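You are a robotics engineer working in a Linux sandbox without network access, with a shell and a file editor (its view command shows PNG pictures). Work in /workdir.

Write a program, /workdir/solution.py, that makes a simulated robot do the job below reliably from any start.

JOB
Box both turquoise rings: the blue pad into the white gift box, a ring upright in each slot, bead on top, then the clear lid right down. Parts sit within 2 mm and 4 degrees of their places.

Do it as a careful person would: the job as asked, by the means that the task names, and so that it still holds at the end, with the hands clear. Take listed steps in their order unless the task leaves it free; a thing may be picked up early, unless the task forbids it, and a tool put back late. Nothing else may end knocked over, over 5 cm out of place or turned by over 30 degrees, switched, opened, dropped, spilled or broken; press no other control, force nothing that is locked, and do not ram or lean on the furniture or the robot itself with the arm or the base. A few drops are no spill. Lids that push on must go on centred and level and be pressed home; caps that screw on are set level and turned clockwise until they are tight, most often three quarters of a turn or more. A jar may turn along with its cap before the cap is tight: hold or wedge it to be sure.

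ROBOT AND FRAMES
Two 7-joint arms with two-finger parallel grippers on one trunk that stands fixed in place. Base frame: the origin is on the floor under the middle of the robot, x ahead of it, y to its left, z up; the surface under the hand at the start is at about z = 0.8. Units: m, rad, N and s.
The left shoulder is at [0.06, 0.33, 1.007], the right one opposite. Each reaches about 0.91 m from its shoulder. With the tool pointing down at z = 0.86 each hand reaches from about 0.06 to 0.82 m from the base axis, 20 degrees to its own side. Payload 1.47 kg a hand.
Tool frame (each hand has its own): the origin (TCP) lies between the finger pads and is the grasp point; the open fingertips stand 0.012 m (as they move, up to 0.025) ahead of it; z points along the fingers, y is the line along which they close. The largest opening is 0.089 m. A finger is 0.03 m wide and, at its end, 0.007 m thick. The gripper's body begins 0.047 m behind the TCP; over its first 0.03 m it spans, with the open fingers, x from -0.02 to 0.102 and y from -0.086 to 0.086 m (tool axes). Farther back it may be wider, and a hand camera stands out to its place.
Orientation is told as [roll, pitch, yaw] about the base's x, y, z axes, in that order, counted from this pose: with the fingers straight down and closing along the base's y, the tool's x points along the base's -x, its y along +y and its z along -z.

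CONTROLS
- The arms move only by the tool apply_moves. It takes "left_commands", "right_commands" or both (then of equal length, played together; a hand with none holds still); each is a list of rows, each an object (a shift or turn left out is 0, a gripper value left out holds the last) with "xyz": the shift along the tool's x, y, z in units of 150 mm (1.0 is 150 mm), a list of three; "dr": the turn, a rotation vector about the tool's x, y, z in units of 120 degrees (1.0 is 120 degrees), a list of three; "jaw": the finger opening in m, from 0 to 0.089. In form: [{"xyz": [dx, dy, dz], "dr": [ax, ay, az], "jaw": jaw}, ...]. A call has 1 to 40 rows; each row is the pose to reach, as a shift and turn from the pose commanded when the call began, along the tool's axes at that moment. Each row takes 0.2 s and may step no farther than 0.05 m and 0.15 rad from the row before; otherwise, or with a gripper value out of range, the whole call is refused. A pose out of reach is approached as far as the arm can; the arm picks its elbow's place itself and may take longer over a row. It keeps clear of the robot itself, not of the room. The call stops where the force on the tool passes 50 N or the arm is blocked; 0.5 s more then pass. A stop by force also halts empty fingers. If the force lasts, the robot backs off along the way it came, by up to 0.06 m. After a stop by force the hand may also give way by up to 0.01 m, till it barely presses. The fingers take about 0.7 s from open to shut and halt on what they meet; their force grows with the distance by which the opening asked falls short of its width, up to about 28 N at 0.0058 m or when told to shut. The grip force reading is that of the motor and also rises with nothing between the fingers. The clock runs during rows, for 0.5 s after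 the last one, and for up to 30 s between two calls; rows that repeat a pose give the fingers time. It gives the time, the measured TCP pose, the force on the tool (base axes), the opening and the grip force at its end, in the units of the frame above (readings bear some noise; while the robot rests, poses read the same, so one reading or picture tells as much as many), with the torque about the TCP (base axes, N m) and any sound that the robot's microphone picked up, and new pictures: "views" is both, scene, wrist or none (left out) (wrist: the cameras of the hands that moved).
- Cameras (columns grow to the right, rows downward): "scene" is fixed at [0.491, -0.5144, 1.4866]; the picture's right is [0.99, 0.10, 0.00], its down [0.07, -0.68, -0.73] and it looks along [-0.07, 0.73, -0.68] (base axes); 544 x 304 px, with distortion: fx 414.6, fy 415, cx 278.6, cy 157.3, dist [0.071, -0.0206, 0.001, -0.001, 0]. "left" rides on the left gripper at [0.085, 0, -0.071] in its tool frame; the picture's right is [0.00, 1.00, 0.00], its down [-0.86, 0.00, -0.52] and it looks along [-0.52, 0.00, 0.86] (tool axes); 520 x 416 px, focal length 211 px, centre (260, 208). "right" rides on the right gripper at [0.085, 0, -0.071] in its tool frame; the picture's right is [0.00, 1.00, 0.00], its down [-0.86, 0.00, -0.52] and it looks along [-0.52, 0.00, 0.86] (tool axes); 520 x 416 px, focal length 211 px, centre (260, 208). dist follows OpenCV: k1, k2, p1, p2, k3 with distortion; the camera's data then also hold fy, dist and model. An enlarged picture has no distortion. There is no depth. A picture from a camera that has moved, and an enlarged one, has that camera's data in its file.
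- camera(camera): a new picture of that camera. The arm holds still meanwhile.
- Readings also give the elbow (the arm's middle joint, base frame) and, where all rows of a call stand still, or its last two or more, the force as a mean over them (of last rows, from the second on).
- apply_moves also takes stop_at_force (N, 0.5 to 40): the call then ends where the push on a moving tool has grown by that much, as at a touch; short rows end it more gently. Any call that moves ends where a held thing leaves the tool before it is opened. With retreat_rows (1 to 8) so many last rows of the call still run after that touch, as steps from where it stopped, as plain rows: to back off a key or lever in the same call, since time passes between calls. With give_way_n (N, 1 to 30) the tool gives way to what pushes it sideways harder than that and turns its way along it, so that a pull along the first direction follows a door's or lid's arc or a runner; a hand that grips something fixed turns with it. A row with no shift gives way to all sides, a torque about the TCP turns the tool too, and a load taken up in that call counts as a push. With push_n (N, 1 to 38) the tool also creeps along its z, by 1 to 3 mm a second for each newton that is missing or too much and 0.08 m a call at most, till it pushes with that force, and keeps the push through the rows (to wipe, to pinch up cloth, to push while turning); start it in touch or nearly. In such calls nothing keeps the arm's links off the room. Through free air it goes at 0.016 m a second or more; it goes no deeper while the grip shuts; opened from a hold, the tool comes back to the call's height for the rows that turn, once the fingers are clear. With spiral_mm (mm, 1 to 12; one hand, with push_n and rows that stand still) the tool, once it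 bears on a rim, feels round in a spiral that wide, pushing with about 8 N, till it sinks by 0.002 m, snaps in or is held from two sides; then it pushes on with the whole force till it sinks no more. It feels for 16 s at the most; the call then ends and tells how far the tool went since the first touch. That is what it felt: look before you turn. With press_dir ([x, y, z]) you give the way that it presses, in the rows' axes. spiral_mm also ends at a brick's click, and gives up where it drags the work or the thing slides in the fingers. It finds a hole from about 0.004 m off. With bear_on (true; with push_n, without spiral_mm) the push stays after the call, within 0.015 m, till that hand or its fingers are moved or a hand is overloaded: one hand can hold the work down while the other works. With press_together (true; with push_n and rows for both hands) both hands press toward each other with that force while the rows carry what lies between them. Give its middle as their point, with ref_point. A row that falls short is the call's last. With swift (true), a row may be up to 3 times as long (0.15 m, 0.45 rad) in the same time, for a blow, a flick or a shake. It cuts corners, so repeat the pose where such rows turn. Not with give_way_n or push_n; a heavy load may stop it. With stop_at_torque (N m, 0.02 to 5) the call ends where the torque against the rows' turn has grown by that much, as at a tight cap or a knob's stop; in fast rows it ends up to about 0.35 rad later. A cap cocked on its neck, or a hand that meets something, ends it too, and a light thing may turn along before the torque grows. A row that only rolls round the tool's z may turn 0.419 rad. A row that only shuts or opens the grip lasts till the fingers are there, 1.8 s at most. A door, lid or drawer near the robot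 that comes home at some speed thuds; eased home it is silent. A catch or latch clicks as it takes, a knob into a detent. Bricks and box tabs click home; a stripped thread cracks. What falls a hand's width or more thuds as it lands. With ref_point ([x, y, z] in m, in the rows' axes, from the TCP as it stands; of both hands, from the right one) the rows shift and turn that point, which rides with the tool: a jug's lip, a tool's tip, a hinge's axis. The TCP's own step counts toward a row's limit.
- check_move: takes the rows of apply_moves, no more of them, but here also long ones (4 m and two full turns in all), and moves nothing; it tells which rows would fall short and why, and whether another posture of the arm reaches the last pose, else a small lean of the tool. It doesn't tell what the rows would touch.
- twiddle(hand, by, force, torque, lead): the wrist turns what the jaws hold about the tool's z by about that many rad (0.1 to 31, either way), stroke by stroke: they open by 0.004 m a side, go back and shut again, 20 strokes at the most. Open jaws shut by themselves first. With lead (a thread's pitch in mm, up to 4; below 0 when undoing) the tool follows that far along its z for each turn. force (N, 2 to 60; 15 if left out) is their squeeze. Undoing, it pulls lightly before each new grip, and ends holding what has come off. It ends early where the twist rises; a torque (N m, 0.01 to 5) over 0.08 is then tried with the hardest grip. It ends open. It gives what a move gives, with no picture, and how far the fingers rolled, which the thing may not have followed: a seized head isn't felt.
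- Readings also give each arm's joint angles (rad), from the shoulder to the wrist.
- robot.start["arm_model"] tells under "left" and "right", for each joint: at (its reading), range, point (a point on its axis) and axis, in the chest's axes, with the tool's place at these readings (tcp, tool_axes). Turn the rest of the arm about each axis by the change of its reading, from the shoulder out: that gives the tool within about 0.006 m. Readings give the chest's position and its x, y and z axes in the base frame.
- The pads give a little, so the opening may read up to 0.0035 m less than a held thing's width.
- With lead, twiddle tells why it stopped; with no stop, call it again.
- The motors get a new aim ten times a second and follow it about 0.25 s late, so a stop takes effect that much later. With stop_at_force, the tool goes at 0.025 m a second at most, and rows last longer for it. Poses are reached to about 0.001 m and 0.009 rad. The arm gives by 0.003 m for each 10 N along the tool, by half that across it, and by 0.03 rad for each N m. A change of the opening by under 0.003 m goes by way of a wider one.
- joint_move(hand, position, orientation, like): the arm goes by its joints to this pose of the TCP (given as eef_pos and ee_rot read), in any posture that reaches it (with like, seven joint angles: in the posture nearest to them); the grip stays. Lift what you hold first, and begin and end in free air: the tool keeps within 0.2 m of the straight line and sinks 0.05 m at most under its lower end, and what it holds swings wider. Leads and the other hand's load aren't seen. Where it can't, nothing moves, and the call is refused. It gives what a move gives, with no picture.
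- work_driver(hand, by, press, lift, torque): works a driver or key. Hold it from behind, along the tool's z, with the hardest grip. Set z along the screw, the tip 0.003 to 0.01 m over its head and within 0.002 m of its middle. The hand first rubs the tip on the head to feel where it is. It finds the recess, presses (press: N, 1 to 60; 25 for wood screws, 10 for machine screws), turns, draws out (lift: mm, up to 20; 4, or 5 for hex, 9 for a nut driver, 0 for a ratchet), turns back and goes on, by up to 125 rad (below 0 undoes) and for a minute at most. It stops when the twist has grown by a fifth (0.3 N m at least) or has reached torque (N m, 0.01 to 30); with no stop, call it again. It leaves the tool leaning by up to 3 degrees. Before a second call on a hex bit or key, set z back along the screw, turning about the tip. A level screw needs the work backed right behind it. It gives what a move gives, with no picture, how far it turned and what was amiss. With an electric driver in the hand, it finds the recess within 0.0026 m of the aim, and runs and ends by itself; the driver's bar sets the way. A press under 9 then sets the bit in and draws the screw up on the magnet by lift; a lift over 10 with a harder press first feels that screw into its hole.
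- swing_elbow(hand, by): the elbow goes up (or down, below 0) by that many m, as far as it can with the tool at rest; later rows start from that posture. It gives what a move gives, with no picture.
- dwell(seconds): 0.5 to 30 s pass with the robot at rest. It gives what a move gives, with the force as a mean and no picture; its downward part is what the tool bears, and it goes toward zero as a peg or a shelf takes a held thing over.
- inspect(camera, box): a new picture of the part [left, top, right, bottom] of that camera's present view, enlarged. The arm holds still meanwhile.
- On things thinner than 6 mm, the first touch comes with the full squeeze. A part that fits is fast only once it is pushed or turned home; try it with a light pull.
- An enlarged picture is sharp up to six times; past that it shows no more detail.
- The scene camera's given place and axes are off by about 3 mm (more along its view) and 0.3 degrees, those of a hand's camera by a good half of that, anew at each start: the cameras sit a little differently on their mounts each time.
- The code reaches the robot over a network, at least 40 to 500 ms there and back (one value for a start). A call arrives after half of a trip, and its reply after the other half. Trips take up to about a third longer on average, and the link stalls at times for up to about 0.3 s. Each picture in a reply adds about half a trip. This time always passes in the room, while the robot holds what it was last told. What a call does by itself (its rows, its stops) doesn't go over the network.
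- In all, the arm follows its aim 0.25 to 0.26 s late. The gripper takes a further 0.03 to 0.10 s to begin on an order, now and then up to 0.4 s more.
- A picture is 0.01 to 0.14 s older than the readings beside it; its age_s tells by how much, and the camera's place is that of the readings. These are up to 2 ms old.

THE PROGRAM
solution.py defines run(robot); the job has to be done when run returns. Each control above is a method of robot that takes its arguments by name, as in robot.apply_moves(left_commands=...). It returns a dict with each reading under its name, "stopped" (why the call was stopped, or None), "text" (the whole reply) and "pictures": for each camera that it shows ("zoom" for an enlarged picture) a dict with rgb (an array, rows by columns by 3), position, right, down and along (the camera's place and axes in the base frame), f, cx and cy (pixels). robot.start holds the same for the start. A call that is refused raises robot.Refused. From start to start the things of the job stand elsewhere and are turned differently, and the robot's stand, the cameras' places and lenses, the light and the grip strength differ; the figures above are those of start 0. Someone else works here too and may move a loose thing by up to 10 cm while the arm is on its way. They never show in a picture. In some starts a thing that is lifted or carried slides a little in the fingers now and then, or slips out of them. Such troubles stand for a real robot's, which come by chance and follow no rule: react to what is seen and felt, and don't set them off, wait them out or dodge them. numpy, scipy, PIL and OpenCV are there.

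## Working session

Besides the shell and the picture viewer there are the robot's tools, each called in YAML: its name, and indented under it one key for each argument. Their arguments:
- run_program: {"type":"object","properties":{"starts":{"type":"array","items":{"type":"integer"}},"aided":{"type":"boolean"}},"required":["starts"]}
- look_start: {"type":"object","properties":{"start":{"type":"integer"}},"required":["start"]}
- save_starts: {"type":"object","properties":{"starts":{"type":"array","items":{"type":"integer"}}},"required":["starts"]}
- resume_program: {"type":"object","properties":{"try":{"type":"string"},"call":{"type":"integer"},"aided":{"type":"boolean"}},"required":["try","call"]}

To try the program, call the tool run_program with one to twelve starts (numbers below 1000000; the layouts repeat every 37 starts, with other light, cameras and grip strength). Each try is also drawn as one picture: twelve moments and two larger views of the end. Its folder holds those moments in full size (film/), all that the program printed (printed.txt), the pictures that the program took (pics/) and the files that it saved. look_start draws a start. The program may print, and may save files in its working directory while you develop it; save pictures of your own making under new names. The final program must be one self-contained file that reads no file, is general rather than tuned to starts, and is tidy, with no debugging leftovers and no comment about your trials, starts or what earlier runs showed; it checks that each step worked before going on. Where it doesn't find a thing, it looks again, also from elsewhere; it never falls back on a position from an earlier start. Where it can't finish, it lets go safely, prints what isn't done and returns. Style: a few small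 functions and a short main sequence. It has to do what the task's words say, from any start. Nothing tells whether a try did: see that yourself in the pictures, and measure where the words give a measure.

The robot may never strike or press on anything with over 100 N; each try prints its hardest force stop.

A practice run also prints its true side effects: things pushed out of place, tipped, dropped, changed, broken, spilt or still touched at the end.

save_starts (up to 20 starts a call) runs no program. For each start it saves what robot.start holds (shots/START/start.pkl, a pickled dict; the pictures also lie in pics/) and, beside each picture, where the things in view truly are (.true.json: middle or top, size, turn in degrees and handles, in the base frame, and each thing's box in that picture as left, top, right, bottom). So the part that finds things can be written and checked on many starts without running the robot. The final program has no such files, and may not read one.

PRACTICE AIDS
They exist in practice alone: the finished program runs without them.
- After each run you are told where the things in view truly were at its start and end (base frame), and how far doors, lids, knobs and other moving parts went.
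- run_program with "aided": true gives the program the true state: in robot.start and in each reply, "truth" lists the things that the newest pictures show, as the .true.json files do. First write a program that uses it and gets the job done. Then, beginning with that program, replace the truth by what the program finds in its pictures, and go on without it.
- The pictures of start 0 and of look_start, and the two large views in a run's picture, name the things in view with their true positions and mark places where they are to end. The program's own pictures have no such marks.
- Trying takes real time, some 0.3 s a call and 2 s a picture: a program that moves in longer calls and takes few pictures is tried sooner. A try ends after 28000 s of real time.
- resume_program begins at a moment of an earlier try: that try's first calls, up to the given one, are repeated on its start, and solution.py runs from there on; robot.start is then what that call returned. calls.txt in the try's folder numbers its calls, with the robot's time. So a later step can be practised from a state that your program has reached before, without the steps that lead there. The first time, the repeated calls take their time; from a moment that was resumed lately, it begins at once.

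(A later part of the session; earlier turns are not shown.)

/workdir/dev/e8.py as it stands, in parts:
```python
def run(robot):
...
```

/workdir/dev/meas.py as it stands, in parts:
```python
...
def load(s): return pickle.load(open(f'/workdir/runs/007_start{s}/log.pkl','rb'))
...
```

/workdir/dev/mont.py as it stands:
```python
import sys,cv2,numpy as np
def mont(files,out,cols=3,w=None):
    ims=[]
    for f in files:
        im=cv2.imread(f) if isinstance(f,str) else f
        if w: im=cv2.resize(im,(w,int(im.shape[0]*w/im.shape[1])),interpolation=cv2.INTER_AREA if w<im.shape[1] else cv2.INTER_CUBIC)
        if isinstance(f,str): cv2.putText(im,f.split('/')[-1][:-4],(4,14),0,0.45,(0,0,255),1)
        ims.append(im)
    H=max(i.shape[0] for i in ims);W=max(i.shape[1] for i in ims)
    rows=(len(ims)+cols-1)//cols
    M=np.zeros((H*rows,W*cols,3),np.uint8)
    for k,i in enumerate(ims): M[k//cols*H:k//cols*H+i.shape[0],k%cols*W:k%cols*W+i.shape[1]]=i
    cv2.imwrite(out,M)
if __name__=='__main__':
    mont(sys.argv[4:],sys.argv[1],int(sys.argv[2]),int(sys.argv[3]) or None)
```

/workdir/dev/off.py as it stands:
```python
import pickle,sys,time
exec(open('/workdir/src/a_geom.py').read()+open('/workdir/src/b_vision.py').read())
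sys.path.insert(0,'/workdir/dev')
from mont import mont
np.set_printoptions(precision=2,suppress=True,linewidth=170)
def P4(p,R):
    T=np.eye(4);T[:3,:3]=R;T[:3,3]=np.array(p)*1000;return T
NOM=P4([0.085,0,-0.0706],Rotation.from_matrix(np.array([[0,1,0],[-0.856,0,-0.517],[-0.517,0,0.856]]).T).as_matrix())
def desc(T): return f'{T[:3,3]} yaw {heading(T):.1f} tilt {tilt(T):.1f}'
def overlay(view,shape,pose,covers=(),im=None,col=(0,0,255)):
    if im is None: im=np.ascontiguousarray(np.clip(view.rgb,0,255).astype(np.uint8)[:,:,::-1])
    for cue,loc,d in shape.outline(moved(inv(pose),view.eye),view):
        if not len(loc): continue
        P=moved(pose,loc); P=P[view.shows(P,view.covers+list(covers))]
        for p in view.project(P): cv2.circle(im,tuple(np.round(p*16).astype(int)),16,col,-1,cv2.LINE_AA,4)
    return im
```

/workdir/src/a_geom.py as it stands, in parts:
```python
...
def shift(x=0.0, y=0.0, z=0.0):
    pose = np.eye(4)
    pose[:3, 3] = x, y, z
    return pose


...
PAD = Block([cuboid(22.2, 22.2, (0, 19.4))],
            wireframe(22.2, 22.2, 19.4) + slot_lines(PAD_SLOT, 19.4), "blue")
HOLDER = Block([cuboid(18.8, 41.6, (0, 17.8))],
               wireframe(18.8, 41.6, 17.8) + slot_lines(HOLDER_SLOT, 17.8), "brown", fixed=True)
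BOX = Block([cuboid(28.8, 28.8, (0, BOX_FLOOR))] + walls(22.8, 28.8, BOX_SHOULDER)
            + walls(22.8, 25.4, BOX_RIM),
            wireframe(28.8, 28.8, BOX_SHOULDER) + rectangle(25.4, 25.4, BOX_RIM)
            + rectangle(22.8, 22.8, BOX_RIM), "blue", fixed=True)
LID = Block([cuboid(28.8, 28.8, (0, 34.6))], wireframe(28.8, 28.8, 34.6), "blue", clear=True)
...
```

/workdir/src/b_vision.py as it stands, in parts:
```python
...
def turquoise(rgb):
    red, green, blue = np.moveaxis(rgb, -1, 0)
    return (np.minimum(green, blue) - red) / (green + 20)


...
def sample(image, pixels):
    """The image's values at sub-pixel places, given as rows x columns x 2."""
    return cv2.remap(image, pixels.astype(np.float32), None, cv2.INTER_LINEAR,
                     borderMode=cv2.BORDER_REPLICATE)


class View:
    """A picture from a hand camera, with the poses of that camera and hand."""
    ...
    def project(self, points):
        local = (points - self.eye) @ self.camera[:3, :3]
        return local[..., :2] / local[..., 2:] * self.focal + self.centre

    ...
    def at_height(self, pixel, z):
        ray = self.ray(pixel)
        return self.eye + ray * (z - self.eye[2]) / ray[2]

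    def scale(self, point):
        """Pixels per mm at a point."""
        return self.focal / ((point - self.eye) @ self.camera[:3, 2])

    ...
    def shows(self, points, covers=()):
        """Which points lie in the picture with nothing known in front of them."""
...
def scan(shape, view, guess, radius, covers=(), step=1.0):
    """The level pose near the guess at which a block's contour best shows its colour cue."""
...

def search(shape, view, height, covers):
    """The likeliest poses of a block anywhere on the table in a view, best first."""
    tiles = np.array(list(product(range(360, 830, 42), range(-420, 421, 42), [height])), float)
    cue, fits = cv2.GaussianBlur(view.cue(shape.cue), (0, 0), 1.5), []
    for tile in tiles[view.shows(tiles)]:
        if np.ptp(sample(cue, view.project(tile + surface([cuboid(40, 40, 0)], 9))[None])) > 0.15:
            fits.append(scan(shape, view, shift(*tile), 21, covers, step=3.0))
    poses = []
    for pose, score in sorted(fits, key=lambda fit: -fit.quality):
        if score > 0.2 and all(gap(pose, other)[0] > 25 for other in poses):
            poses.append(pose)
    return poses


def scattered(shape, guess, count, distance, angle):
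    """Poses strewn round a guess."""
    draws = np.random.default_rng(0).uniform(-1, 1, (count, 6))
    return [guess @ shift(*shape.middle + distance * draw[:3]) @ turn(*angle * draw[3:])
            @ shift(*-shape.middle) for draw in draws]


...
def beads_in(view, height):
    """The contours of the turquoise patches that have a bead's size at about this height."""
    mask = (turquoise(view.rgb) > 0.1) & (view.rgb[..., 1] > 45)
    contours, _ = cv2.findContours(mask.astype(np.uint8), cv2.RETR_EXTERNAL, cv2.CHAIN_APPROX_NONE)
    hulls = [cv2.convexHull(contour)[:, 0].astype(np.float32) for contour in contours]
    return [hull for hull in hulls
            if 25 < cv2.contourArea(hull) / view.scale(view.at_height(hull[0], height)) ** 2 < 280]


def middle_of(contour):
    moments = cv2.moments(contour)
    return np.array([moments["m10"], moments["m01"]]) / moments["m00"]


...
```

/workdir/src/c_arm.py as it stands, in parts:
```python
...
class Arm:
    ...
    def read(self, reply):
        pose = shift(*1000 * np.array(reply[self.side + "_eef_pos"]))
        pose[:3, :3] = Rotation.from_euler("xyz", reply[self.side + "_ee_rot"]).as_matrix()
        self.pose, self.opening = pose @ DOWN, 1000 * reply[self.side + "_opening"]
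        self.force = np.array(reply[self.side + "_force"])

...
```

run_program:
  starts: [1,3,6,9,10,13,16,20,22,25]
  aided: true

```text
start 1: the program ran to its end; ended at 34 s after 22 calls; force stops 0; side effects: none; picture: runs/012_start1/film.png
truly, at the start (base frame, m): gift box middle [0.617, 0.17, 0.809], turned 133.0 degrees; slotted pad middle [0.456, 0.195, 0.81], turned -93.0 degrees; turquoise ring middle [0.4, 0.018, 0.813], turned 169.0 degrees; turquoise ring middle [0.592, 0.041, 0.813], turned 1.0 degrees; clear lid middle [0.494, -0.029, 0.817], turned -55.0 degrees; ring holder middle [0.47, 0.083, 0.809], turned -90.0 degrees; drying cloth middle [0.551, 0.353, 0.801]; side nippers middle [0.476, -0.294, 0.806], turned 92.0 degrees; side nippers handle middle [0.514, -0.299, 0.806], turned to 25.0 degrees (shut 25.0, open 0.0); lamp shade middle [0.617, -0.393, 1.149], turned to 0.0 degrees (shut -40.0, open 40.0)
truly, at the end (base frame, m): gift box middle [0.617, 0.17, 0.809], turned 133.0 degrees; slotted pad middle [0.456, 0.195, 0.81], turned -93.0 degrees; turquoise ring middle [0.4, 0.018, 0.813], turned 169.0 degrees; turquoise ring middle [0.592, 0.041, 0.813], turned 1.0 degrees; clear lid middle [0.494, -0.029, 0.817], turned -55.0 degrees; side nippers middle [0.476, -0.294, 0.806], turned 92.0 degrees; side nippers handle middle [0.514, -0.299, 0.806], turned to 25.0 degrees (shut 25.0, open 0.0); lamp shade middle [0.617, -0.393, 1.149], turned to 0.0 degrees (shut -40.0, open 40.0); drying cloth middle [0.551, 0.353, 0.801]; ring holder middle [0.47, 0.083, 0.809], turned -90.0 degrees; crimping pliers middle [0.548, -0.488, 0.805], turned 10.0 degrees; crimping pliers handle middle [0.546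, -0.518, 0.805], turned to 15.8 degrees (shut 16.0, open 0.0); round-nose pliers handle middle [0.674, -0.3, 0.806], turned to 18.3 degrees (shut 18.0, open 0.0); flat-nose pliers middle [0.689, -0.382, 0.805], turned -6.0 degrees; flat-nose pliers handle middle [0.676, -0.413, 0.806], turned to 13.4 degrees (shut 13.0, open 0.0); round-nose pliers middle [0.704, -0.274, 0.805], turned -32.0 degrees
truly, parts that move: side nippers handle turns from 25 (shut) to 0 (open) degrees: 25 at the start, 25 to 25 on the way, 25 at the end; lamp shade turns from -40 (shut) to 40 (open) degrees: 0 at the start, 0 to 0 on the way, 0 at the end; crimping pliers handle turns from 16 (shut) to 0 (open) degrees: 15.8 at the start, 15.8 to 15.8 on the way, 15.8 at the end; round-nose pliers handle turns from 18 (shut) to 0 (open) degrees: 18.3 at the start, 18.3 to 18.3 on the way, 18.3 at the end; flat-nose pliers handle turns from 13 (shut) to 0 (open) degrees: 13.4 at the start, 13.4 to 13.4 on the way, 13.4 at the end
left cal 1.0 [ 83.56   0.66 -68.71]
right cal 0.98 [ 83.33   0.09 -68.43]

start 3: the program ran to its end; ended at 38 s after 24 calls; force stops 0; side effects: none; picture: runs/012_start3/film.png
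truly, at the start (base frame, m): gift box middle [0.567, -0.106, 0.809], turned 166.0 degrees; slotted pad middle [0.57, 0.019, 0.81], turned 88.0 degrees; turquoise ring middle [0.432, -0.249, 0.813], turned 167.0 degrees; turquoise ring middle [0.505, -0.146, 0.813], turned 138.0 degrees; clear lid middle [0.52, -0.257, 0.817], turned -95.0 degrees; ring holder middle [0.47, -0.067, 0.809], turned -90.0 degrees; drying cloth middle [0.551, 0.203, 0.801]; side nippers middle [0.476, -0.444, 0.806], turned 92.0 degrees; buffing block middle [0.796, -0.164, 0.824]; side nippers handle middle [0.514, -0.449, 0.806], turned to 25.0 degrees (shut 25.0, open 0.0)
truly, at the end (base frame, m): gift box middle [0.567, -0.106, 0.809], turned 166.0 degrees; slotted pad middle [0.57, 0.019, 0.81], turned 88.0 degrees; turquoise ring middle [0.432, -0.249, 0.813], turned 167.0 degrees; turquoise ring middle [0.505, -0.146, 0.813], turned 138.0 degrees; clear lid middle [0.52, -0.257, 0.817], turned -95.0 degrees; side nippers middle [0.476, -0.444, 0.806], turned 92.0 degrees; side nippers handle middle [0.514, -0.449, 0.806], turned to 25.0 degrees (shut 25.0, open 0.0); drying cloth middle [0.551, 0.203, 0.801]; ring holder middle [0.47, -0.067, 0.809], turned -90.0 degrees; round-nose pliers handle middle [0.674, -0.45, 0.806], turned to 18.3 degrees (shut 18.0, open 0.0); round-nose pliers middle [0.704, -0.424, 0.805], turned -32.0 degrees
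truly, parts that move: side nippers handle turns from 25 (shut) to 0 (open) degrees: 25 at the start, 25 to 25 on the way, 25 at the end; round-nose pliers handle turns from 18 (shut) to 0 (open) degrees: 18.3 at the start, 18.3 to 18.3 on the way, 18.3 at the end
left cal 1.0 [ 83.81  -1.2  -71.27]
right cal 1.0 [ 85.67   3.13 -67.4 ]

start 6: the program ran to its end; ended at 35 s after 23 calls; force stops 0; side effects: none; picture: runs/012_start6/film.png
truly, at the start (base frame, m): gift box middle [0.695, 0.063, 0.809], turned -24.0 degrees; slotted pad middle [0.591, 0.129, 0.81], turned -13.0 degrees; turquoise ring middle [0.51, -0.098, 0.813], turned -24.0 degrees; turquoise ring middle [0.585, -0.034, 0.813], turned -78.0 degrees; clear lid middle [0.696, -0.083, 0.817], turned 175.0 degrees; ring holder middle [0.52, 0.033, 0.809], turned -90.0 degrees; drying cloth middle [0.601, 0.303, 0.801]; side nippers middle [0.527, -0.344, 0.806], turned 92.0 degrees; side nippers handle middle [0.564, -0.349, 0.806], turned to 25.0 degrees (shut 25.0, open 0.0)
truly, at the end (base frame, m): gift box middle [0.695, 0.063, 0.809], turned -24.0 degrees; slotted pad middle [0.591, 0.129, 0.81], turned -13.0 degrees; turquoise ring middle [0.51, -0.098, 0.813], turned -24.0 degrees; turquoise ring middle [0.585, -0.034, 0.813], turned -78.0 degrees; clear lid middle [0.696, -0.083, 0.817], turned 175.0 degrees; side nippers middle [0.527, -0.344, 0.806], turned 92.0 degrees; side nippers handle middle [0.564, -0.349, 0.806], turned to 25.0 degrees (shut 25.0, open 0.0); drying cloth middle [0.601, 0.303, 0.801]; ring holder middle [0.52, 0.033, 0.809], turned -90.0 degrees; crimping pliers middle [0.598, -0.538, 0.805], turned 10.0 degrees; crimping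 pliers handle middle [0.597, -0.567, 0.805], turned to 15.8 degrees (shut 16.0, open 0.0); round-nose pliers handle middle [0.724, -0.349, 0.806], turned to 18.3 degrees (shut 18.0, open 0.0)
truly, parts that move: side nippers handle turns from 25 (shut) to 0 (open) degrees: 25 at the start, 25 to 25 on the way, 25 at the end; crimping pliers handle turns from 16 (shut) to 0 (open) degrees: 15.8 at the start, 15.8 to 15.8 on the way, 15.8 at the end; round-nose pliers handle turns from 18 (shut) to 0 (open) degrees: 18.3 at the start, 18.3 to 18.3 on the way, 18.3 at the end
left cal 1.0 [ 82.58  -1.62 -66.43]
right cal 1.0 [ 85.56   0.43 -69.51]

start 9: the program ran to its end; ended at 39 s after 20 calls; force stops 0; side effects: none; picture: runs/012_start9/film.png
truly, at the start (base frame, m): gift box middle [0.584, -0.171, 0.809], turned -68.0 degrees; slotted pad middle [0.655, -0.012, 0.81], turned 12.0 degrees; turquoise ring middle [0.424, -0.16, 0.804], turned -4.0 degrees; turquoise ring middle [0.495, -0.093, 0.82], turned -109.0 degrees; clear lid middle [0.542, -0.281, 0.817], turned 112.0 degrees; ring holder middle [0.475, -0.086, 0.809], turned -109.0 degrees; side nippers middle [0.476, -0.494, 0.806], turned 92.0 degrees; side nippers handle middle [0.514, -0.499, 0.806], turned to 25.0 degrees (shut 25.0, open 0.0); lamp shade middle [0.617, -0.593, 1.149], turned to 0.0 degrees (shut -40.0, open 40.0); drying cloth middle [0.551, 0.153, 0.801]
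truly, at the end (base frame, m): gift box middle [0.584, -0.171, 0.809], turned -68.0 degrees; slotted pad middle [0.655, -0.012, 0.81], turned 12.0 degrees; turquoise ring middle [0.424, -0.16, 0.804], turned -4.0 degrees; turquoise ring middle [0.495, -0.093, 0.82], turned -109.0 degrees; clear lid middle [0.542, -0.281, 0.817], turned 112.0 degrees; side nippers middle [0.476, -0.494, 0.806], turned 92.0 degrees; ring holder middle [0.475, -0.086, 0.809], turned -109.0 degrees; drying cloth middle [0.551, 0.153, 0.801]; side nippers handle middle [0.514, -0.499, 0.806], turned to 25.0 degrees (shut 25.0, open 0.0); lamp shade middle [0.617, -0.593, 1.149], turned to 0.0 degrees (shut -40.0, open 40.0); round-nose pliers handle middle [0.674, -0.5, 0.806], turned to 18.3 degrees (shut 18.0, open 0.0); round-nose pliers middle [0.704, -0.474, 0.805], turned -32.0 degrees
truly, parts that move: side nippers handle turns from 25 (shut) to 0 (open) degrees: 25 at the start, 25 to 25 on the way, 25 at the end; lamp shade turns from -40 (shut) to 40 (open) degrees: 0 at the start, 0 to 0 on the way, 0 at the end; round-nose pliers handle turns from 18 (shut) to 0 (open) degrees: 18.3 at the start, 18.3 to 18.3 on the way, 18.3 at the end
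left cal 1.0 [ 84.34   0.97 -68.57]
right cal 1.0 [ 82.76   1.13 -65.52]

start 10: the program ran to its end; ended at 44 s after 26 calls; force stops 0; side effects: none; picture: runs/012_start10/film.png
truly, at the start (base frame, m): gift box middle [0.648, -0.158, 0.809], turned -95.0 degrees; slotted pad middle [0.513, 0.037, 0.81], turned 98.0 degrees; turquoise ring middle [0.548, -0.241, 0.813], turned 98.0 degrees; turquoise ring middle [0.608, -0.009, 0.813], turned 132.0 degrees; clear lid middle [0.478, -0.243, 0.817], turned -34.0 degrees; side nippers middle [0.476, -0.444, 0.806], turned 92.0 degrees; ring holder middle [0.47, -0.067, 0.809], turned -90.0 degrees; side nippers handle middle [0.514, -0.449, 0.806], turned to 25.0 degrees (shut 25.0, open 0.0); drying cloth middle [0.551, 0.203, 0.801]; lamp shade middle [0.617, -0.543, 1.149], turned to 0.0 degrees (shut -40.0, open 40.0); round-nose pliers handle middle [0.674, -0.45, 0.806], turned to 18.3 degrees (shut 18.0, open 0.0)
truly, at the end (base frame, m): gift box middle [0.648, -0.158, 0.809], turned -95.0 degrees; slotted pad middle [0.513, 0.037, 0.81], turned 98.0 degrees; turquoise ring middle [0.548, -0.241, 0.813], turned 98.0 degrees; turquoise ring middle [0.608, -0.009, 0.813], turned 132.0 degrees; clear lid middle [0.478, -0.243, 0.817], turned -34.0 degrees; side nippers middle [0.476, -0.444, 0.806], turned 92.0 degrees; side nippers handle middle [0.514, -0.449, 0.806], turned to 25.0 degrees (shut 25.0, open 0.0); drying cloth middle [0.551, 0.203, 0.801]; ring holder middle [0.47, -0.067, 0.809], turned -90.0 degrees; lamp shade middle [0.617, -0.543, 1.149], turned to 0.0 degrees (shut -40.0, open 40.0); round-nose pliers handle middle [0.674, -0.45, 0.806], turned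 to 18.3 degrees (shut 18.0, open 0.0); round-nose pliers middle [0.704, -0.424, 0.805], turned -32.0 degrees
truly, parts that move: side nippers handle turns from 25 (shut) to 0 (open) degrees: 25 at the start, 25 to 25 on the way, 25 at the end; lamp shade turns from -40 (shut) to 40 (open) degrees: 0 at the start, 0 to 0 on the way, 0 at the end; round-nose pliers handle turns from 18 (shut) to 0 (open) degrees: 18.3 at the start, 18.3 to 18.3 on the way, 18.3 at the end
left cal 1.0 [ 85.22  -1.84 -72.78]
right cal 1.0 [ 86.17   1.61 -75.1 ]

start 13: the program ran to its end; ended at 42 s after 25 calls; force stops 0; side effects: none; picture: runs/012_start13/film.png
truly, at the start (base frame, m): gift box middle [0.711, -0.082, 0.809], turned -120.0 degrees; slotted pad middle [0.559, 0.072, 0.81], turned 56.0 degrees; turquoise ring middle [0.575, -0.076, 0.813], turned -79.0 degrees; turquoise ring middle [0.697, 0.099, 0.813], turned -76.0 degrees; clear lid middle [0.736, -0.17, 0.817], turned -177.0 degrees; side nippers middle [0.576, -0.394, 0.806], turned 92.0 degrees; side nippers handle middle [0.614, -0.399, 0.806], turned to 25.0 degrees (shut 25.0, open 0.0); ring holder middle [0.57, -0.017, 0.809], turned -90.0 degrees
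truly, at the end (base frame, m): gift box middle [0.711, -0.082, 0.809], turned -120.0 degrees; slotted pad middle [0.559, 0.072, 0.81], turned 56.0 degrees; turquoise ring middle [0.575, -0.076, 0.813], turned -79.0 degrees; turquoise ring middle [0.697, 0.099, 0.813], turned -76.0 degrees; clear lid middle [0.736, -0.17, 0.817], turned -177.0 degrees; side nippers middle [0.576, -0.394, 0.806], turned 92.0 degrees; side nippers handle middle [0.614, -0.399, 0.806], turned to 25.0 degrees (shut 25.0, open 0.0); drying cloth middle [0.651, 0.253, 0.801]; ring holder middle [0.57, -0.017, 0.809], turned -90.0 degrees
truly, parts that move: side nippers handle turns from 25 (shut) to 0 (open) degrees: 25 at the start, 25 to 25 on the way, 25 at the end; round-nose pliers handle turns from 18 (shut) to 0 (open) degrees: 18.3 at the start, 18.3 to 18.3 on the way, 18.3 at the end
left cal 1.0 [ 85.22   1.66 -69.45]
right cal 1.0 [ 86.27   0.01 -72.58]

start 16: the program ran to its end; ended at 30 s after 20 calls; force stops 0; side effects: none; picture: runs/012_start16/film.png
truly, at the start (base frame, m): gift box middle [0.678, -0.055, 0.809], turned 30.0 degrees; slotted pad middle [0.571, 0.071, 0.81], turned -105.0 degrees; turquoise ring middle [0.5, 0.11, 0.813], turned 132.0 degrees; turquoise ring middle [0.754, -0.038, 0.813], turned 7.0 degrees; clear lid middle [0.673, -0.198, 0.817], turned 112.0 degrees; ring holder middle [0.57, -0.017, 0.809], turned -90.0 degrees; side nippers middle [0.577, -0.394, 0.806], turned 92.0 degrees; drying cloth middle [0.651, 0.253, 0.801]
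truly, at the end (base frame, m): gift box middle [0.678, -0.055, 0.809], turned 30.0 degrees; slotted pad middle [0.571, 0.071, 0.81], turned -105.0 degrees; turquoise ring middle [0.5, 0.11, 0.813], turned 132.0 degrees; turquoise ring middle [0.754, -0.038, 0.813], turned 7.0 degrees; clear lid middle [0.673, -0.198, 0.817], turned 112.0 degrees; side nippers middle [0.577, -0.394, 0.806], turned 92.0 degrees; side nippers handle middle [0.614, -0.399, 0.806], turned to 25.0 degrees (shut 25.0, open 0.0); drying cloth middle [0.651, 0.253, 0.801]; lamp shade middle [0.717, -0.493, 1.149], turned to 0.0 degrees (shut -40.0, open 40.0); ring holder middle [0.57, -0.017, 0.809], turned -90.0 degrees
truly, parts that move: side nippers handle turns from 25 (shut) to 0 (open) degrees: 25 at the start, 25 to 25 on the way, 25 at the end; lamp shade turns from -40 (shut) to 40 (open) degrees: 0 at the start, 0 to 0 on the way, 0 at the end; round-nose pliers handle turns from 18 (shut) to 0 (open) degrees: 18.3 at the start, 18.3 to 18.3 on the way, 18.3 at the end
left cal 1.0 [ 86.24  -0.08 -69.17]
right cal 1.0 [ 83.41   0.22 -68.4 ]

start 20: the program ran to its end; ended at 34 s after 20 calls; force stops 0; side effects: none; picture: runs/012_start20/film.png
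truly, at the start (base frame, m): gift box middle [0.657, 0.023, 0.809], turned 68.0 degrees; slotted pad middle [0.705, 0.142, 0.81], turned 96.0 degrees; turquoise ring middle [0.448, 0.04, 0.813], turned -157.0 degrees; turquoise ring middle [0.521, 0.115, 0.813], turned 123.0 degrees; clear lid middle [0.54, -0.091, 0.817], turned 169.0 degrees; ring holder middle [0.52, 0.033, 0.809], turned -90.0 degrees; drying cloth middle [0.601, 0.303, 0.801]; side nippers middle [0.527, -0.344, 0.806], turned 92.0 degrees; side nippers handle middle [0.564, -0.349, 0.806], turned to 25.0 degrees (shut 25.0, open 0.0)
truly, at the end (base frame, m): gift box middle [0.657, 0.023, 0.809], turned 68.0 degrees; slotted pad middle [0.705, 0.142, 0.81], turned 96.0 degrees; turquoise ring middle [0.448, 0.04, 0.813], turned -157.0 degrees; turquoise ring middle [0.521, 0.115, 0.813], turned 123.0 degrees; clear lid middle [0.54, -0.091, 0.817], turned 169.0 degrees; side nippers middle [0.527, -0.344, 0.806], turned 92.0 degrees; side nippers handle middle [0.564, -0.349, 0.806], turned to 25.0 degrees (shut 25.0, open 0.0); drying cloth middle [0.601, 0.303, 0.801]; ring holder middle [0.52, 0.033, 0.809], turned -90.0 degrees; crimping pliers middle [0.598, -0.538, 0.805], turned 10.0 degrees; crimping pliers handle middle [0.597, -0.567, 0.805], turned to 15.8 degrees (shut 16.0, open 0.0); round-nose pliers handle middle [0.724, -0.349, 0.806], turned to 18.3 degrees (shut 18.0, open 0.0)
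truly, parts that move: side nippers handle turns from 25 (shut) to 0 (open) degrees: 25 at the start, 25 to 25 on the way, 25 at the end; crimping pliers handle turns from 16 (shut) to 0 (open) degrees: 15.8 at the start, 15.8 to 15.8 on the way, 15.8 at the end; round-nose pliers handle turns from 18 (shut) to 0 (open) degrees: 18.3 at the start, 18.3 to 18.3 on the way, 18.3 at the end
left cal 1.0 [ 86.45   0.44 -70.26]
right cal 1.0 [ 86.27   1.   -70.54]

start 22: the program ran to its end; ended at 30 s after 20 calls; force stops 0; side effects: none; picture: runs/012_start22/film.png
truly, at the start (base frame, m): gift box middle [0.676, 0.061, 0.809], turned 27.0 degrees; slotted pad middle [0.566, 0.106, 0.81], turned 40.0 degrees; turquoise ring middle [0.458, 0.037, 0.813], turned 65.0 degrees; turquoise ring middle [0.631, 0.019, 0.804], turned -177.0 degrees; clear lid middle [0.449, -0.091, 0.817], turned -64.0 degrees; drying cloth middle [0.551, 0.253, 0.801]; ring holder middle [0.552, -0.064, 0.809], turned -75.0 degrees; side nippers middle [0.476, -0.394, 0.806], turned 92.0 degrees; side nippers handle middle [0.514, -0.399, 0.806], turned to 25.0 degrees (shut 25.0, open 0.0)
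truly, at the end (base frame, m): gift box middle [0.676, 0.061, 0.809], turned 27.0 degrees; slotted pad middle [0.566, 0.106, 0.81], turned 40.0 degrees; turquoise ring middle [0.458, 0.037, 0.813], turned 65.0 degrees; turquoise ring middle [0.631, 0.019, 0.804], turned -177.0 degrees; clear lid middle [0.449, -0.091, 0.817], turned -64.0 degrees; side nippers middle [0.476, -0.394, 0.806], turned 92.0 degrees; side nippers handle middle [0.514, -0.399, 0.806], turned to 25.0 degrees (shut 25.0, open 0.0); drying cloth middle [0.551, 0.253, 0.801]; ring holder middle [0.552, -0.064, 0.809], turned -75.0 degrees; round-nose pliers handle middle [0.674, -0.4, 0.806], turned to 18.3 degrees (shut 18.0, open 0.0); round-nose pliers middle [0.704, -0.374, 0.805], turned -32.0 degrees; flat-nose pliers middle [0.689, -0.482, 0.805], turned -6.0 degrees; crimping pliers handle middle [0.546, -0.618, 0.805], turned to 15.8 degrees (shut 16.0, open 0.0)
truly, parts that move: side nippers handle turns from 25 (shut) to 0 (open) degrees: 25 at the start, 25 to 25 on the way, 25 at the end; crimping pliers handle turns from 16 (shut) to 0 (open) degrees: 15.8 at the start, 15.8 to 15.8 on the way, 15.8 at the end; round-nose pliers handle turns from 18 (shut) to 0 (open) degrees: 18.3 at the start, 18.3 to 18.3 on the way, 18.3 at the end
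left cal 1.0 [ 83.66   0.76 -70.74]
right cal 1.0 [ 83.98  -0.89 -68.54]

start 25: the program ran to its end; ended at 38 s after 25 calls; force stops 0; side effects: none; picture: runs/012_start25/film.png
truly, at the start (base frame, m): gift box middle [0.612, 0.062, 0.809], turned 45.0 degrees; slotted pad middle [0.444, 0.132, 0.81], turned 146.0 degrees; turquoise ring middle [0.545, -0.029, 0.813], turned -155.0 degrees; turquoise ring middle [0.512, -0.014, 0.813], turned 84.0 degrees; clear lid middle [0.553, -0.092, 0.817], turned 173.0 degrees; side nippers middle [0.476, -0.344, 0.806], turned 92.0 degrees; side nippers handle middle [0.514, -0.349, 0.806], turned to 25.0 degrees (shut 25.0, open 0.0); drying cloth middle [0.551, 0.303, 0.801]; ring holder middle [0.47, 0.033, 0.809], turned -90.0 degrees; lamp shade middle [0.617, -0.443, 1.149], turned to 0.0 degrees (shut -40.0, open 40.0); round-nose pliers handle middle [0.674, -0.35, 0.806], turned to 18.3 degrees (shut 18.0, open 0.0); round-nose pliers middle [0.704, -0.324, 0.805], turned -32.0 degrees; flat-nose pliers middle [0.689, -0.432, 0.805], turned -6.0 degrees
truly, at the end (base frame, m): gift box middle [0.612, 0.062, 0.809], turned 45.0 degrees; slotted pad middle [0.444, 0.132, 0.81], turned 146.0 degrees; turquoise ring middle [0.545, -0.029, 0.813], turned -155.0 degrees; turquoise ring middle [0.512, -0.014, 0.813], turned 84.0 degrees; clear lid middle [0.553, -0.092, 0.817], turned 173.0 degrees; side nippers middle [0.476, -0.344, 0.806], turned 92.0 degrees; side nippers handle middle [0.514, -0.349, 0.806], turned to 25.0 degrees (shut 25.0, open 0.0); lamp shade middle [0.617, -0.443, 1.149], turned to 0.0 degrees (shut -40.0, open 40.0); drying cloth middle [0.551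, 0.303, 0.801]; ring holder middle [0.47, 0.033, 0.809], turned -90.0 degrees; crimping pliers middle [0.548, -0.538, 0.805], turned 10.0 degrees; round-nose pliers handle middle [0.674, -0.35, 0.806], turned to 18.3 degrees (shut 18.0, open 0.0); crimping pliers handle middle [0.546, -0.568, 0.805], turned to 15.8 degrees (shut 16.0, open 0.0); round-nose pliers middle [0.704, -0.324, 0.805], turned -32.0 degrees; flat-nose pliers middle [0.689, -0.432, 0.805], turned -6.0 degrees; flat-nose pliers handle middle [0.676, -0.463, 0.806], turned to 13.4 degrees (shut 13.0, open 0.0)
truly, parts that move: side nippers handle turns from 25 (shut) to 0 (open) degrees: 25 at the start, 25 to 25 on the way, 25 at the end; lamp shade turns from -40 (shut) to 40 (open) degrees: 0 at the start, 0 to 0 on the way, 0 at the end; round-nose pliers handle turns from 18 (shut) to 0 (open) degrees: 18.3 at the start, 18.3 to 18.3 on the way, 18.3 at the end; crimping pliers handle turns from 16 (shut) to 0 (open) degrees: 15.8 at the start, 15.8 to 15.8 on the way, 15.8 at the end; flat-nose pliers handle turns from 13 (shut) to 0 (open) degrees: 13.4 at the start, 13.4 to 13.4 on the way, 13.4 at the end
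left cal 1.0 [ 83.8   -0.01 -68.58]
right cal 1.0 [ 85.03   1.55 -70.01]
```

```bash
cd /workdir; python3 - <<'E'
exec(open('/workdir/dev/off.py').read())
ims=[]
for s in (3,10,13):
    for e in pickle.load(open(f'runs/012_start{s}/log.pkl','rb')): ims.append(e['pic']['rgb'][:,:,::-1])
mont(ims,'view/a.png',3,520)
for s in (1,3,6,9,10,13,16,20,22,25):
    for e in pickle.load(open(f'runs/012_start{s}/log.pkl','rb')):
        v=View(e['pic'],e['cam'],e['tool'],88); T=turquoise(v.rgb); out=[]
        for t in e['truth']:
            if t['name']=='turquoise ring':
                c=np.array(t['centre'])*1000; u=v.project(c+[0,0,8]).astype(int)
                w=T[max(0,u[1]-9):u[1]+10,max(0,u[0]-9):u[0]+10]
                if w.size: out.append((round(float(w.max()),2),int((w>.1).sum()),int((w>0).sum()),bool(v.shows(c[None],v.covers)[0])))
        print(s,e['side'],e['k'],out,len(beads_in(v,818)),end=' | ')
    print()
E
```

```text
1 left 0 [(0.5, 158, 191, True), (0.43, 33, 46, True)] 2 | 1 right 0 [(0.49, 144, 171, True), (0.39, 33, 42, True)] 3 | 1 right 1 [(0.35, 132, 156, True), (0.5, 108, 126, True)] 2 | 
3 left 0 [(-0.08, 0, 0, False), (0.26, 50, 129, True)] 1 | 3 right 0 [(0.34, 78, 117, True), (0.34, 42, 56, True)] 3 | 3 right 1 [(0.14, 2, 8, True), (0.18, 7, 16, True)] 2 | 
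6 left 0 [(0.36, 61, 89, True), (0.35, 31, 44, True)] 2 | 6 right 0 [(0.49, 66, 81, True), (0.41, 38, 45, True)] 2 | 6 right 1 [(0.39, 36, 45, True), (0.47, 63, 80, True)] 3 | 
9 left 0 [(0.4, 27, 34, True), (0.49, 106, 121, True)] 2 | 9 right 0 [(0.35, 20, 27, True), (0.54, 115, 128, True)] 3 | 9 right 1 [(-0.07, 0, 0, False), (0.47, 57, 75, True)] 1 | 
10 left 0 [(0.36, 40, 50, True), (0.37, 29, 35, True)] 3 | 10 right 0 [(0.39, 42, 51, True), (0.33, 25, 35, True)] 3 | 10 right 1 [(0.18, 8, 15, True), (0.45, 70, 85, True)] 2 | 
13 left 0 [(0.39, 41, 52, True), (0.35, 21, 27, True)] 2 | 13 right 0 [(0.45, 41, 54, True), (0.02, 0, 31, False)] 1 | 13 right 1 [(0.4, 48, 63, True), (0.25, 9, 12, False)] 1 | 
16 left 0 [(0.49, 72, 85, True), (0.3, 16, 24, True)] 3 | 16 right 0 [(0.36, 60, 74, True), (0.26, 8, 14, True)] 1 | 16 right 1 [(0.46, 167, 196, True), (0.39, 83, 94, True)] 2 | 
20 left 0 [(0.5, 107, 123, True), (0.5, 61, 77, True)] 3 | 20 right 0 [(0.54, 109, 127, True), (0.45, 63, 76, True)] 3 | 20 right 1 [(0.43, 149, 187, True), (0.55, 198, 220, True)] 3 | 
22 left 0 [(0.52, 105, 124, True), (0.03, 0, 2, True)] 2 | 22 right 0 [(0.51, 101, 114, True), (0.26, 12, 19, True)] 1 | 22 right 1 [(0.43, 98, 148, True), (0.26, 12, 19, True)] 1 | 
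25 left 0 [(0.35, 40, 54, True), (0.38, 54, 69, True)] 3 | 25 right 0 [(0.39, 42, 53, True), (0.36, 55, 65, True)] 3 | 25 right 1 [(0.39, 52, 64, True), (0.38, 57, 70, True)] 2 | 
```

View /workdir/view/a.png

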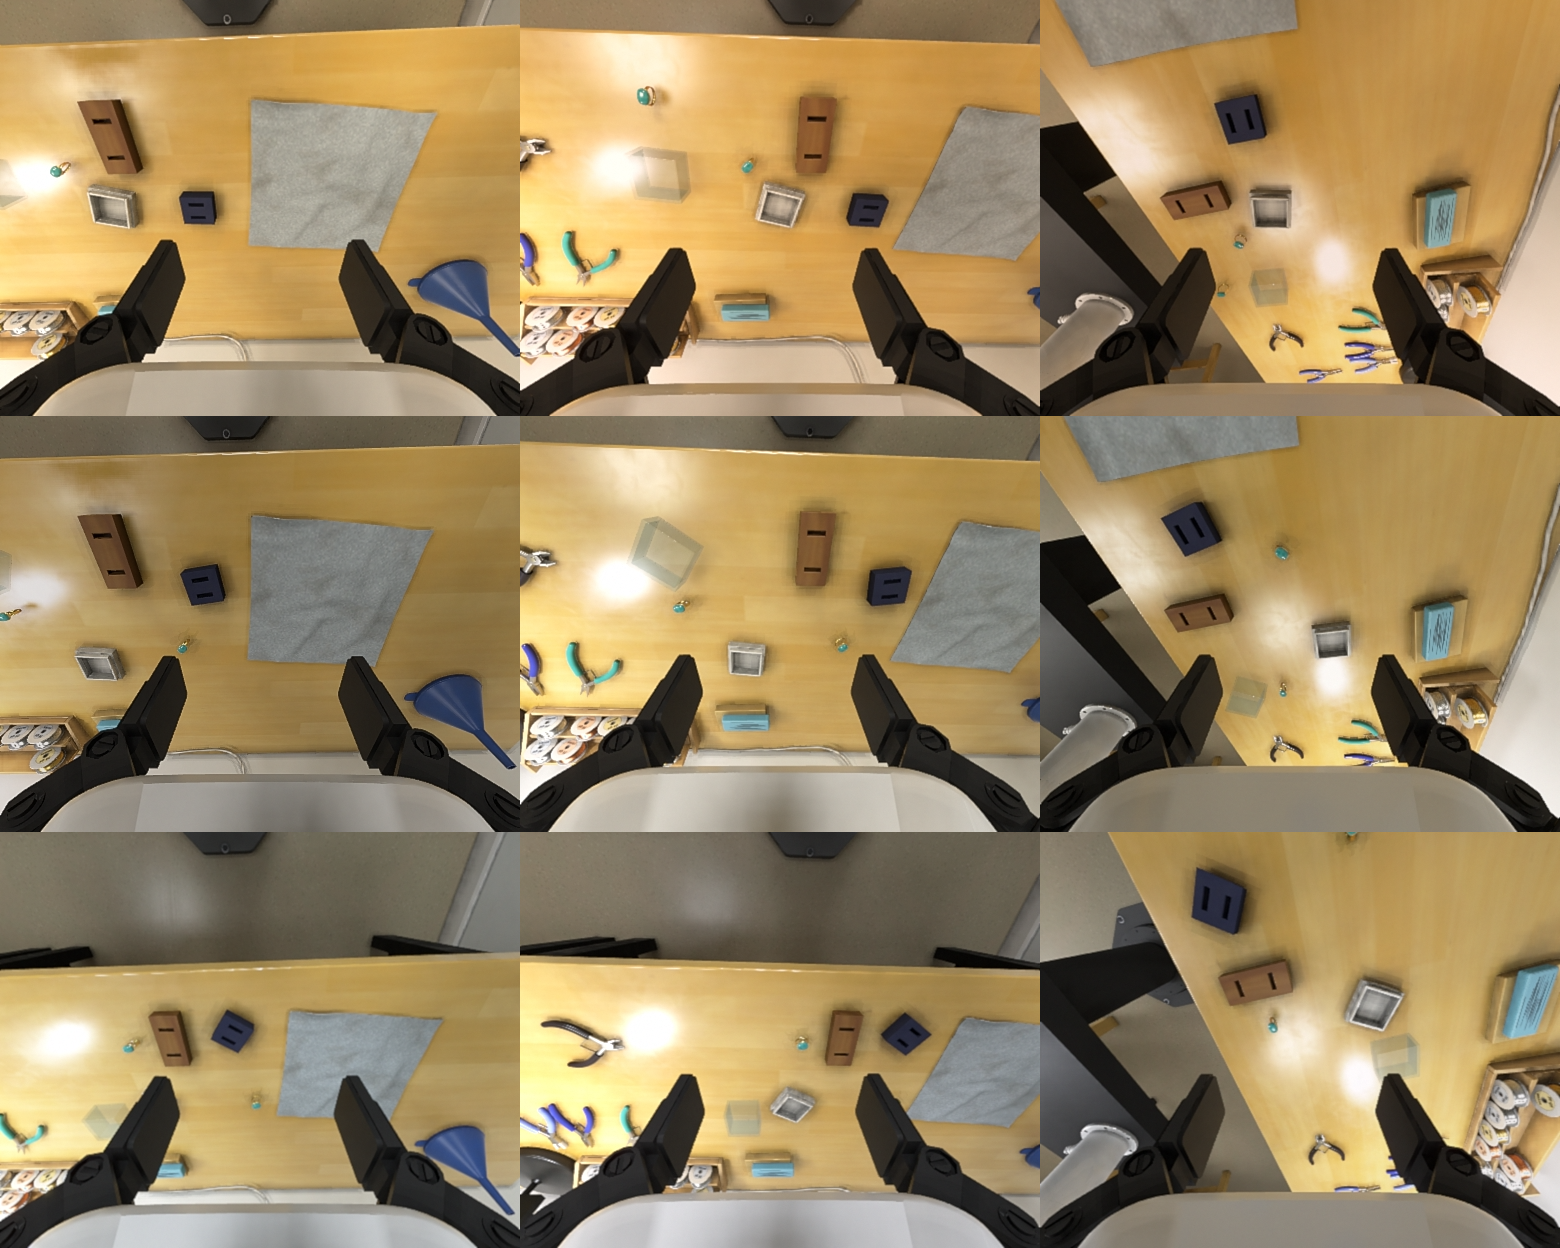

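```bash
cd /workdir && python3 - <<'E'
s=open('src/b_vision.py').read()
a=s.index('def search('); b=s.index('def scattered')
s=s[:a]+'''def search(shape, view, foot, covers):
    """The likeliest poses of a block anywhere in a view, best first."""
    x, y = np.meshgrid(np.arange(320, 850, 4.0), np.arange(-450, 451, 4.0))
    grid = np.dstack([x, y, np.full_like(x, foot + shape.middle[2])])
    seen = view.shows(grid.reshape(-1, 3), view.covers + covers).reshape(x.shape)
    cue = sample(view.cue(shape.cue), view.project(grid))
    cue = np.where(seen, np.clip(cue - np.median(cue[seen]), 0, 0.4), 0).astype(np.float32)
    bump = cv2.GaussianBlur(cue, (0, 0), 3) - cv2.GaussianBlur(cue, (0, 0), 7)
    peaks = (bump == cv2.dilate(bump, np.ones((9, 9)))) & (bump > 0.01)
    spots = grid[peaks][np.argsort(-bump[peaks])[:20]]
    fits = [scan(shape, view, shift(*spot[:2], foot), 18, covers, step=2.0) for spot in spots]
    return [pose for pose, score in sorted(fits, key=lambda fit: -fit.quality) if score > 0.25]


'''+s[b:]
a=s.index('    return [hull for hull in hulls'); b=s.index('def middle_of')
s=s[:a]+'''    sizes = [(cv2.contourArea(hull) + len(hull)) / view.scale(view.at_height(hull[0], height)) ** 2
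             for hull in hulls]
    return [hull for hull, size in zip(hulls, sizes) if 25 < size < 300 and len(hull) > 2]


'''+s[b:]
open('src/b_vision.py','w').write(s)
E
cat > dev/t4.py <<'E'
exec(open('/workdir/dev/off.py').read())
SH={'gift box':BOX,'slotted pad':PAD,'clear lid':LID,'ring holder':HOLDER}
for s in (1,3,6,9,10,13,16,20,22,25):
    for e in pickle.load(open(f'runs/012_start{s}/log.pkl','rb')):
        v=View(e['pic'],e['cam'],e['tool'],88); th=e['truth']
        out=[];t0=time.time()
        for n,sh in SH.items():
            t=[x for x in th if x['name']==n]
            if not t: continue
            c=np.array(t[0]['centre'])*1000; ps=search(sh,v,800,[])
            k=[i for i,q in enumerate(ps) if norm(q[:2,3]-c[:2])<10]
            out.append(f"{n[-3:]} {k[:1]}/{len(ps)} v{v.shows(c+sh.corners-sh.middle,v.covers).mean():.1f}")
        bs=[v.at_height(middle_of(h),818)[:2] for h in beads_in(v,818)]
        rs=[round(min([norm(b-np.array(x['centre'][:2])*1000) for b in bs]+[999])) for x in th if x['name']=='turquoise ring']
        print(s,e['side'][0],e['k'],'; '.join(out),'beads',len(bs),rs,round(time.time()-t0,1))
E
OMP_NUM_THREADS=1 python3 dev/t4.py
```

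```text
1 l 0 box [0]/18 v1.0; pad [0]/19 v1.0; lid [5]/17 v1.0; der [0]/6 v1.0 beads 2 [1, 1] 9.0
1 r 0 box [0]/18 v1.0; pad [0]/18 v0.4; lid [0]/18 v1.0; der [0]/7 v1.0 beads 3 [2, 2] 9.7
1 r 1 box []/15 v0.0; pad []/14 v0.0; lid []/15 v1.0; der []/7 v1.0 beads 2 [6, 1] 9.4
3 l 0 box [0]/20 v1.0; pad [0]/20 v1.0; lid []/18 v0.2; der [0]/4 v1.0 beads 1 [124, 5] 8.9
3 r 0 box [0]/17 v1.0; pad [0]/18 v1.0; lid []/18 v1.0; der [0]/9 v1.0 beads 3 [3, 2] 9.2
3 r 1 box []/18 v1.0; pad [0]/20 v1.0; lid [3]/16 v1.0; der []/7 v1.0 beads 2 [289, 300] 9.1
6 l 0 box [0]/18 v1.0; pad [0]/17 v1.0; lid []/18 v0.2; der [0]/7 v1.0 beads 2 [5, 5] 10.4
6 r 0 box []/16 v0.5; pad [0]/17 v1.0; lid [0]/13 v1.0; der [0]/5 v1.0 beads 2 [3, 4] 9.8
6 r 1 box [0]/14 v0.8; pad [0]/14 v0.5; lid [2]/14 v1.0; der [1]/5 v1.0 beads 3 [5, 2] 8.7
9 l 0 box [0]/17 v1.0; pad [0]/19 v0.8; lid []/19 v0.1; der [0]/5 v1.0 beads 2 [20, 11] 10.2
9 r 0 box [0]/17 v1.0; pad [0]/18 v1.0; lid [8]/17 v1.0; der [0]/5 v1.0 beads 3 [11, 5] 9.5
9 r 1 box [2]/13 v1.0; pad [0]/15 v1.0; lid [1]/12 v1.0; der [1]/5 v1.0 beads 1 [85, 13] 8.7
10 l 0 box [0]/19 v1.0; pad [0]/19 v1.0; lid []/19 v0.1; der [0]/7 v1.0 beads 3 [5, 3] 8.9
10 r 0 box [0]/18 v1.0; pad [0]/19 v1.0; lid [8]/18 v1.0; der [0]/6 v1.0 beads 3 [3, 4] 9.0
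10 r 1 box [3]/17 v1.0; pad [0]/17 v1.0; lid [3]/15 v1.0; der []/6 v1.0 beads 2 [5, 0] 8.1
13 l 0 box []/16 v0.1; pad [0]/17 v1.0; lid []/11 v0.2; der [0]/3 v1.0 beads 2 [5, 7] 9.7
13 r 0 box [0]/16 v1.0; pad [0]/18 v1.0; lid [0]/12 v1.0; der [0]/6 v1.0 beads 1 [2, 211] 11.9
13 r 1 box [0]/11 v1.0; pad [0]/10 v1.0; lid []/7 v1.0; der [0]/3 v1.0 beads 1 [3, 216] 9.5
16 l 0 box []/19 v0.7; pad [0]/19 v1.0; lid [5]/14 v1.0; der [0]/4 v1.0 beads 3 [2, 8] 7.9
16 r 0 box [0]/16 v1.0; pad [0]/16 v1.0; lid [1]/14 v1.0; der [0]/5 v1.0 beads 2 [4, 6] 8.4
16 r 1 box [0]/11 v1.0; pad [0]/11 v1.0; lid []/9 v1.0; der [0]/2 v1.0 beads 2 [2, 3] 9.3
20 l 0 box [0]/16 v1.0; pad [0]/17 v1.0; lid [2]/17 v1.0; der [0]/7 v1.0 beads 3 [1, 1] 8.2
20 r 0 box [0]/16 v0.7; pad [0]/18 v0.8; lid [1]/14 v1.0; der [0]/7 v1.0 beads 3 [3, 5] 8.6
20 r 1 box [0]/12 v1.0; pad []/13 v0.0; lid [1]/14 v1.0; der [1]/5 v1.0 beads 3 [6, 3] 10.2
22 l 0 box [0]/20 v1.0; pad [0]/19 v1.0; lid [13]/14 v1.0; der [0]/4 v1.0 beads 2 [1, 173] 8.5
22 r 0 box []/18 v0.6; pad [0]/18 v1.0; lid [0]/14 v1.0; der [0]/4 v1.0 beads 2 [3, 19] 10.9
22 r 1 box [0]/14 v1.0; pad [0]/15 v0.5; lid [4]/15 v1.0; der [0]/5 v1.0 beads 2 [3, 9] 9.9
25 l 0 box [0]/19 v1.0; pad [0]/19 v1.0; lid []/17 v1.0; der [0]/8 v1.0 beads 3 [3, 3] 8.2
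25 r 0 box [0]/20 v0.9; pad [0]/20 v1.0; lid [4]/16 v1.0; der [0]/8 v1.0 beads 3 [2, 2] 7.6
25 r 1 box [0]/16 v1.0; pad [0]/18 v0.6; lid [5]/16 v1.0; der []/5 v1.0 beads 2 [2, 3] 8.9
```

```bash
cd /workdir && cat > dev/t5.py <<'E'
exec(open('/workdir/dev/off.py').read())
import cProfile,pstats
e=pickle.load(open(f'runs/012_start3/log.pkl','rb'))[1]; v=View(e['pic'],e['cam'],e['tool'],88)
cProfile.run('search(LID,v,800,[])','/tmp/p'); pstats.Stats('/tmp/p').sort_stats('cumtime').print_stats(12)
E
OMP_NUM_THREADS=1 python3 dev/t5.py | tail -20; uptime
```

```text
         96695 function calls in 2.080 seconds

   Ordered by: cumulative time
   List reduced from 145 to 12 due to restriction <12>

   ncalls  tottime  percall  cumtime  percall filename:lineno(function)
        1    0.000    0.000    2.080    2.080 {built-in method builtins.exec}
        1    0.000    0.000    2.080    2.080 <string>:1(<module>)
        1    0.002    0.002    2.080    2.080 <string>:386(search)
       20    0.351    0.018    2.030    0.101 <string>:365(scan)
     1502    0.584    0.000    0.584    0.000 <string>:268(project)
      300    0.030    0.000    0.385    0.001 <string>:358(silhouette)
      601    0.008    0.000    0.289    0.000 <string>:246(sample)
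      300    0.104    0.000    0.283    0.001 <string>:103(along_lines)
      301    0.029    0.000    0.260    0.001 <string>:287(shows)
      601    0.249    0.000    0.249    0.000 {remap}
      301    0.103    0.000    0.165    0.001 <string>:113(hidden)
     6353    0.100    0.000    0.100    0.000 {method 'reduce' of 'numpy.ufunc' objects}


 14:54:45 up  1:20,  0 users,  load average: 0.81, 0.81, 0.61
```

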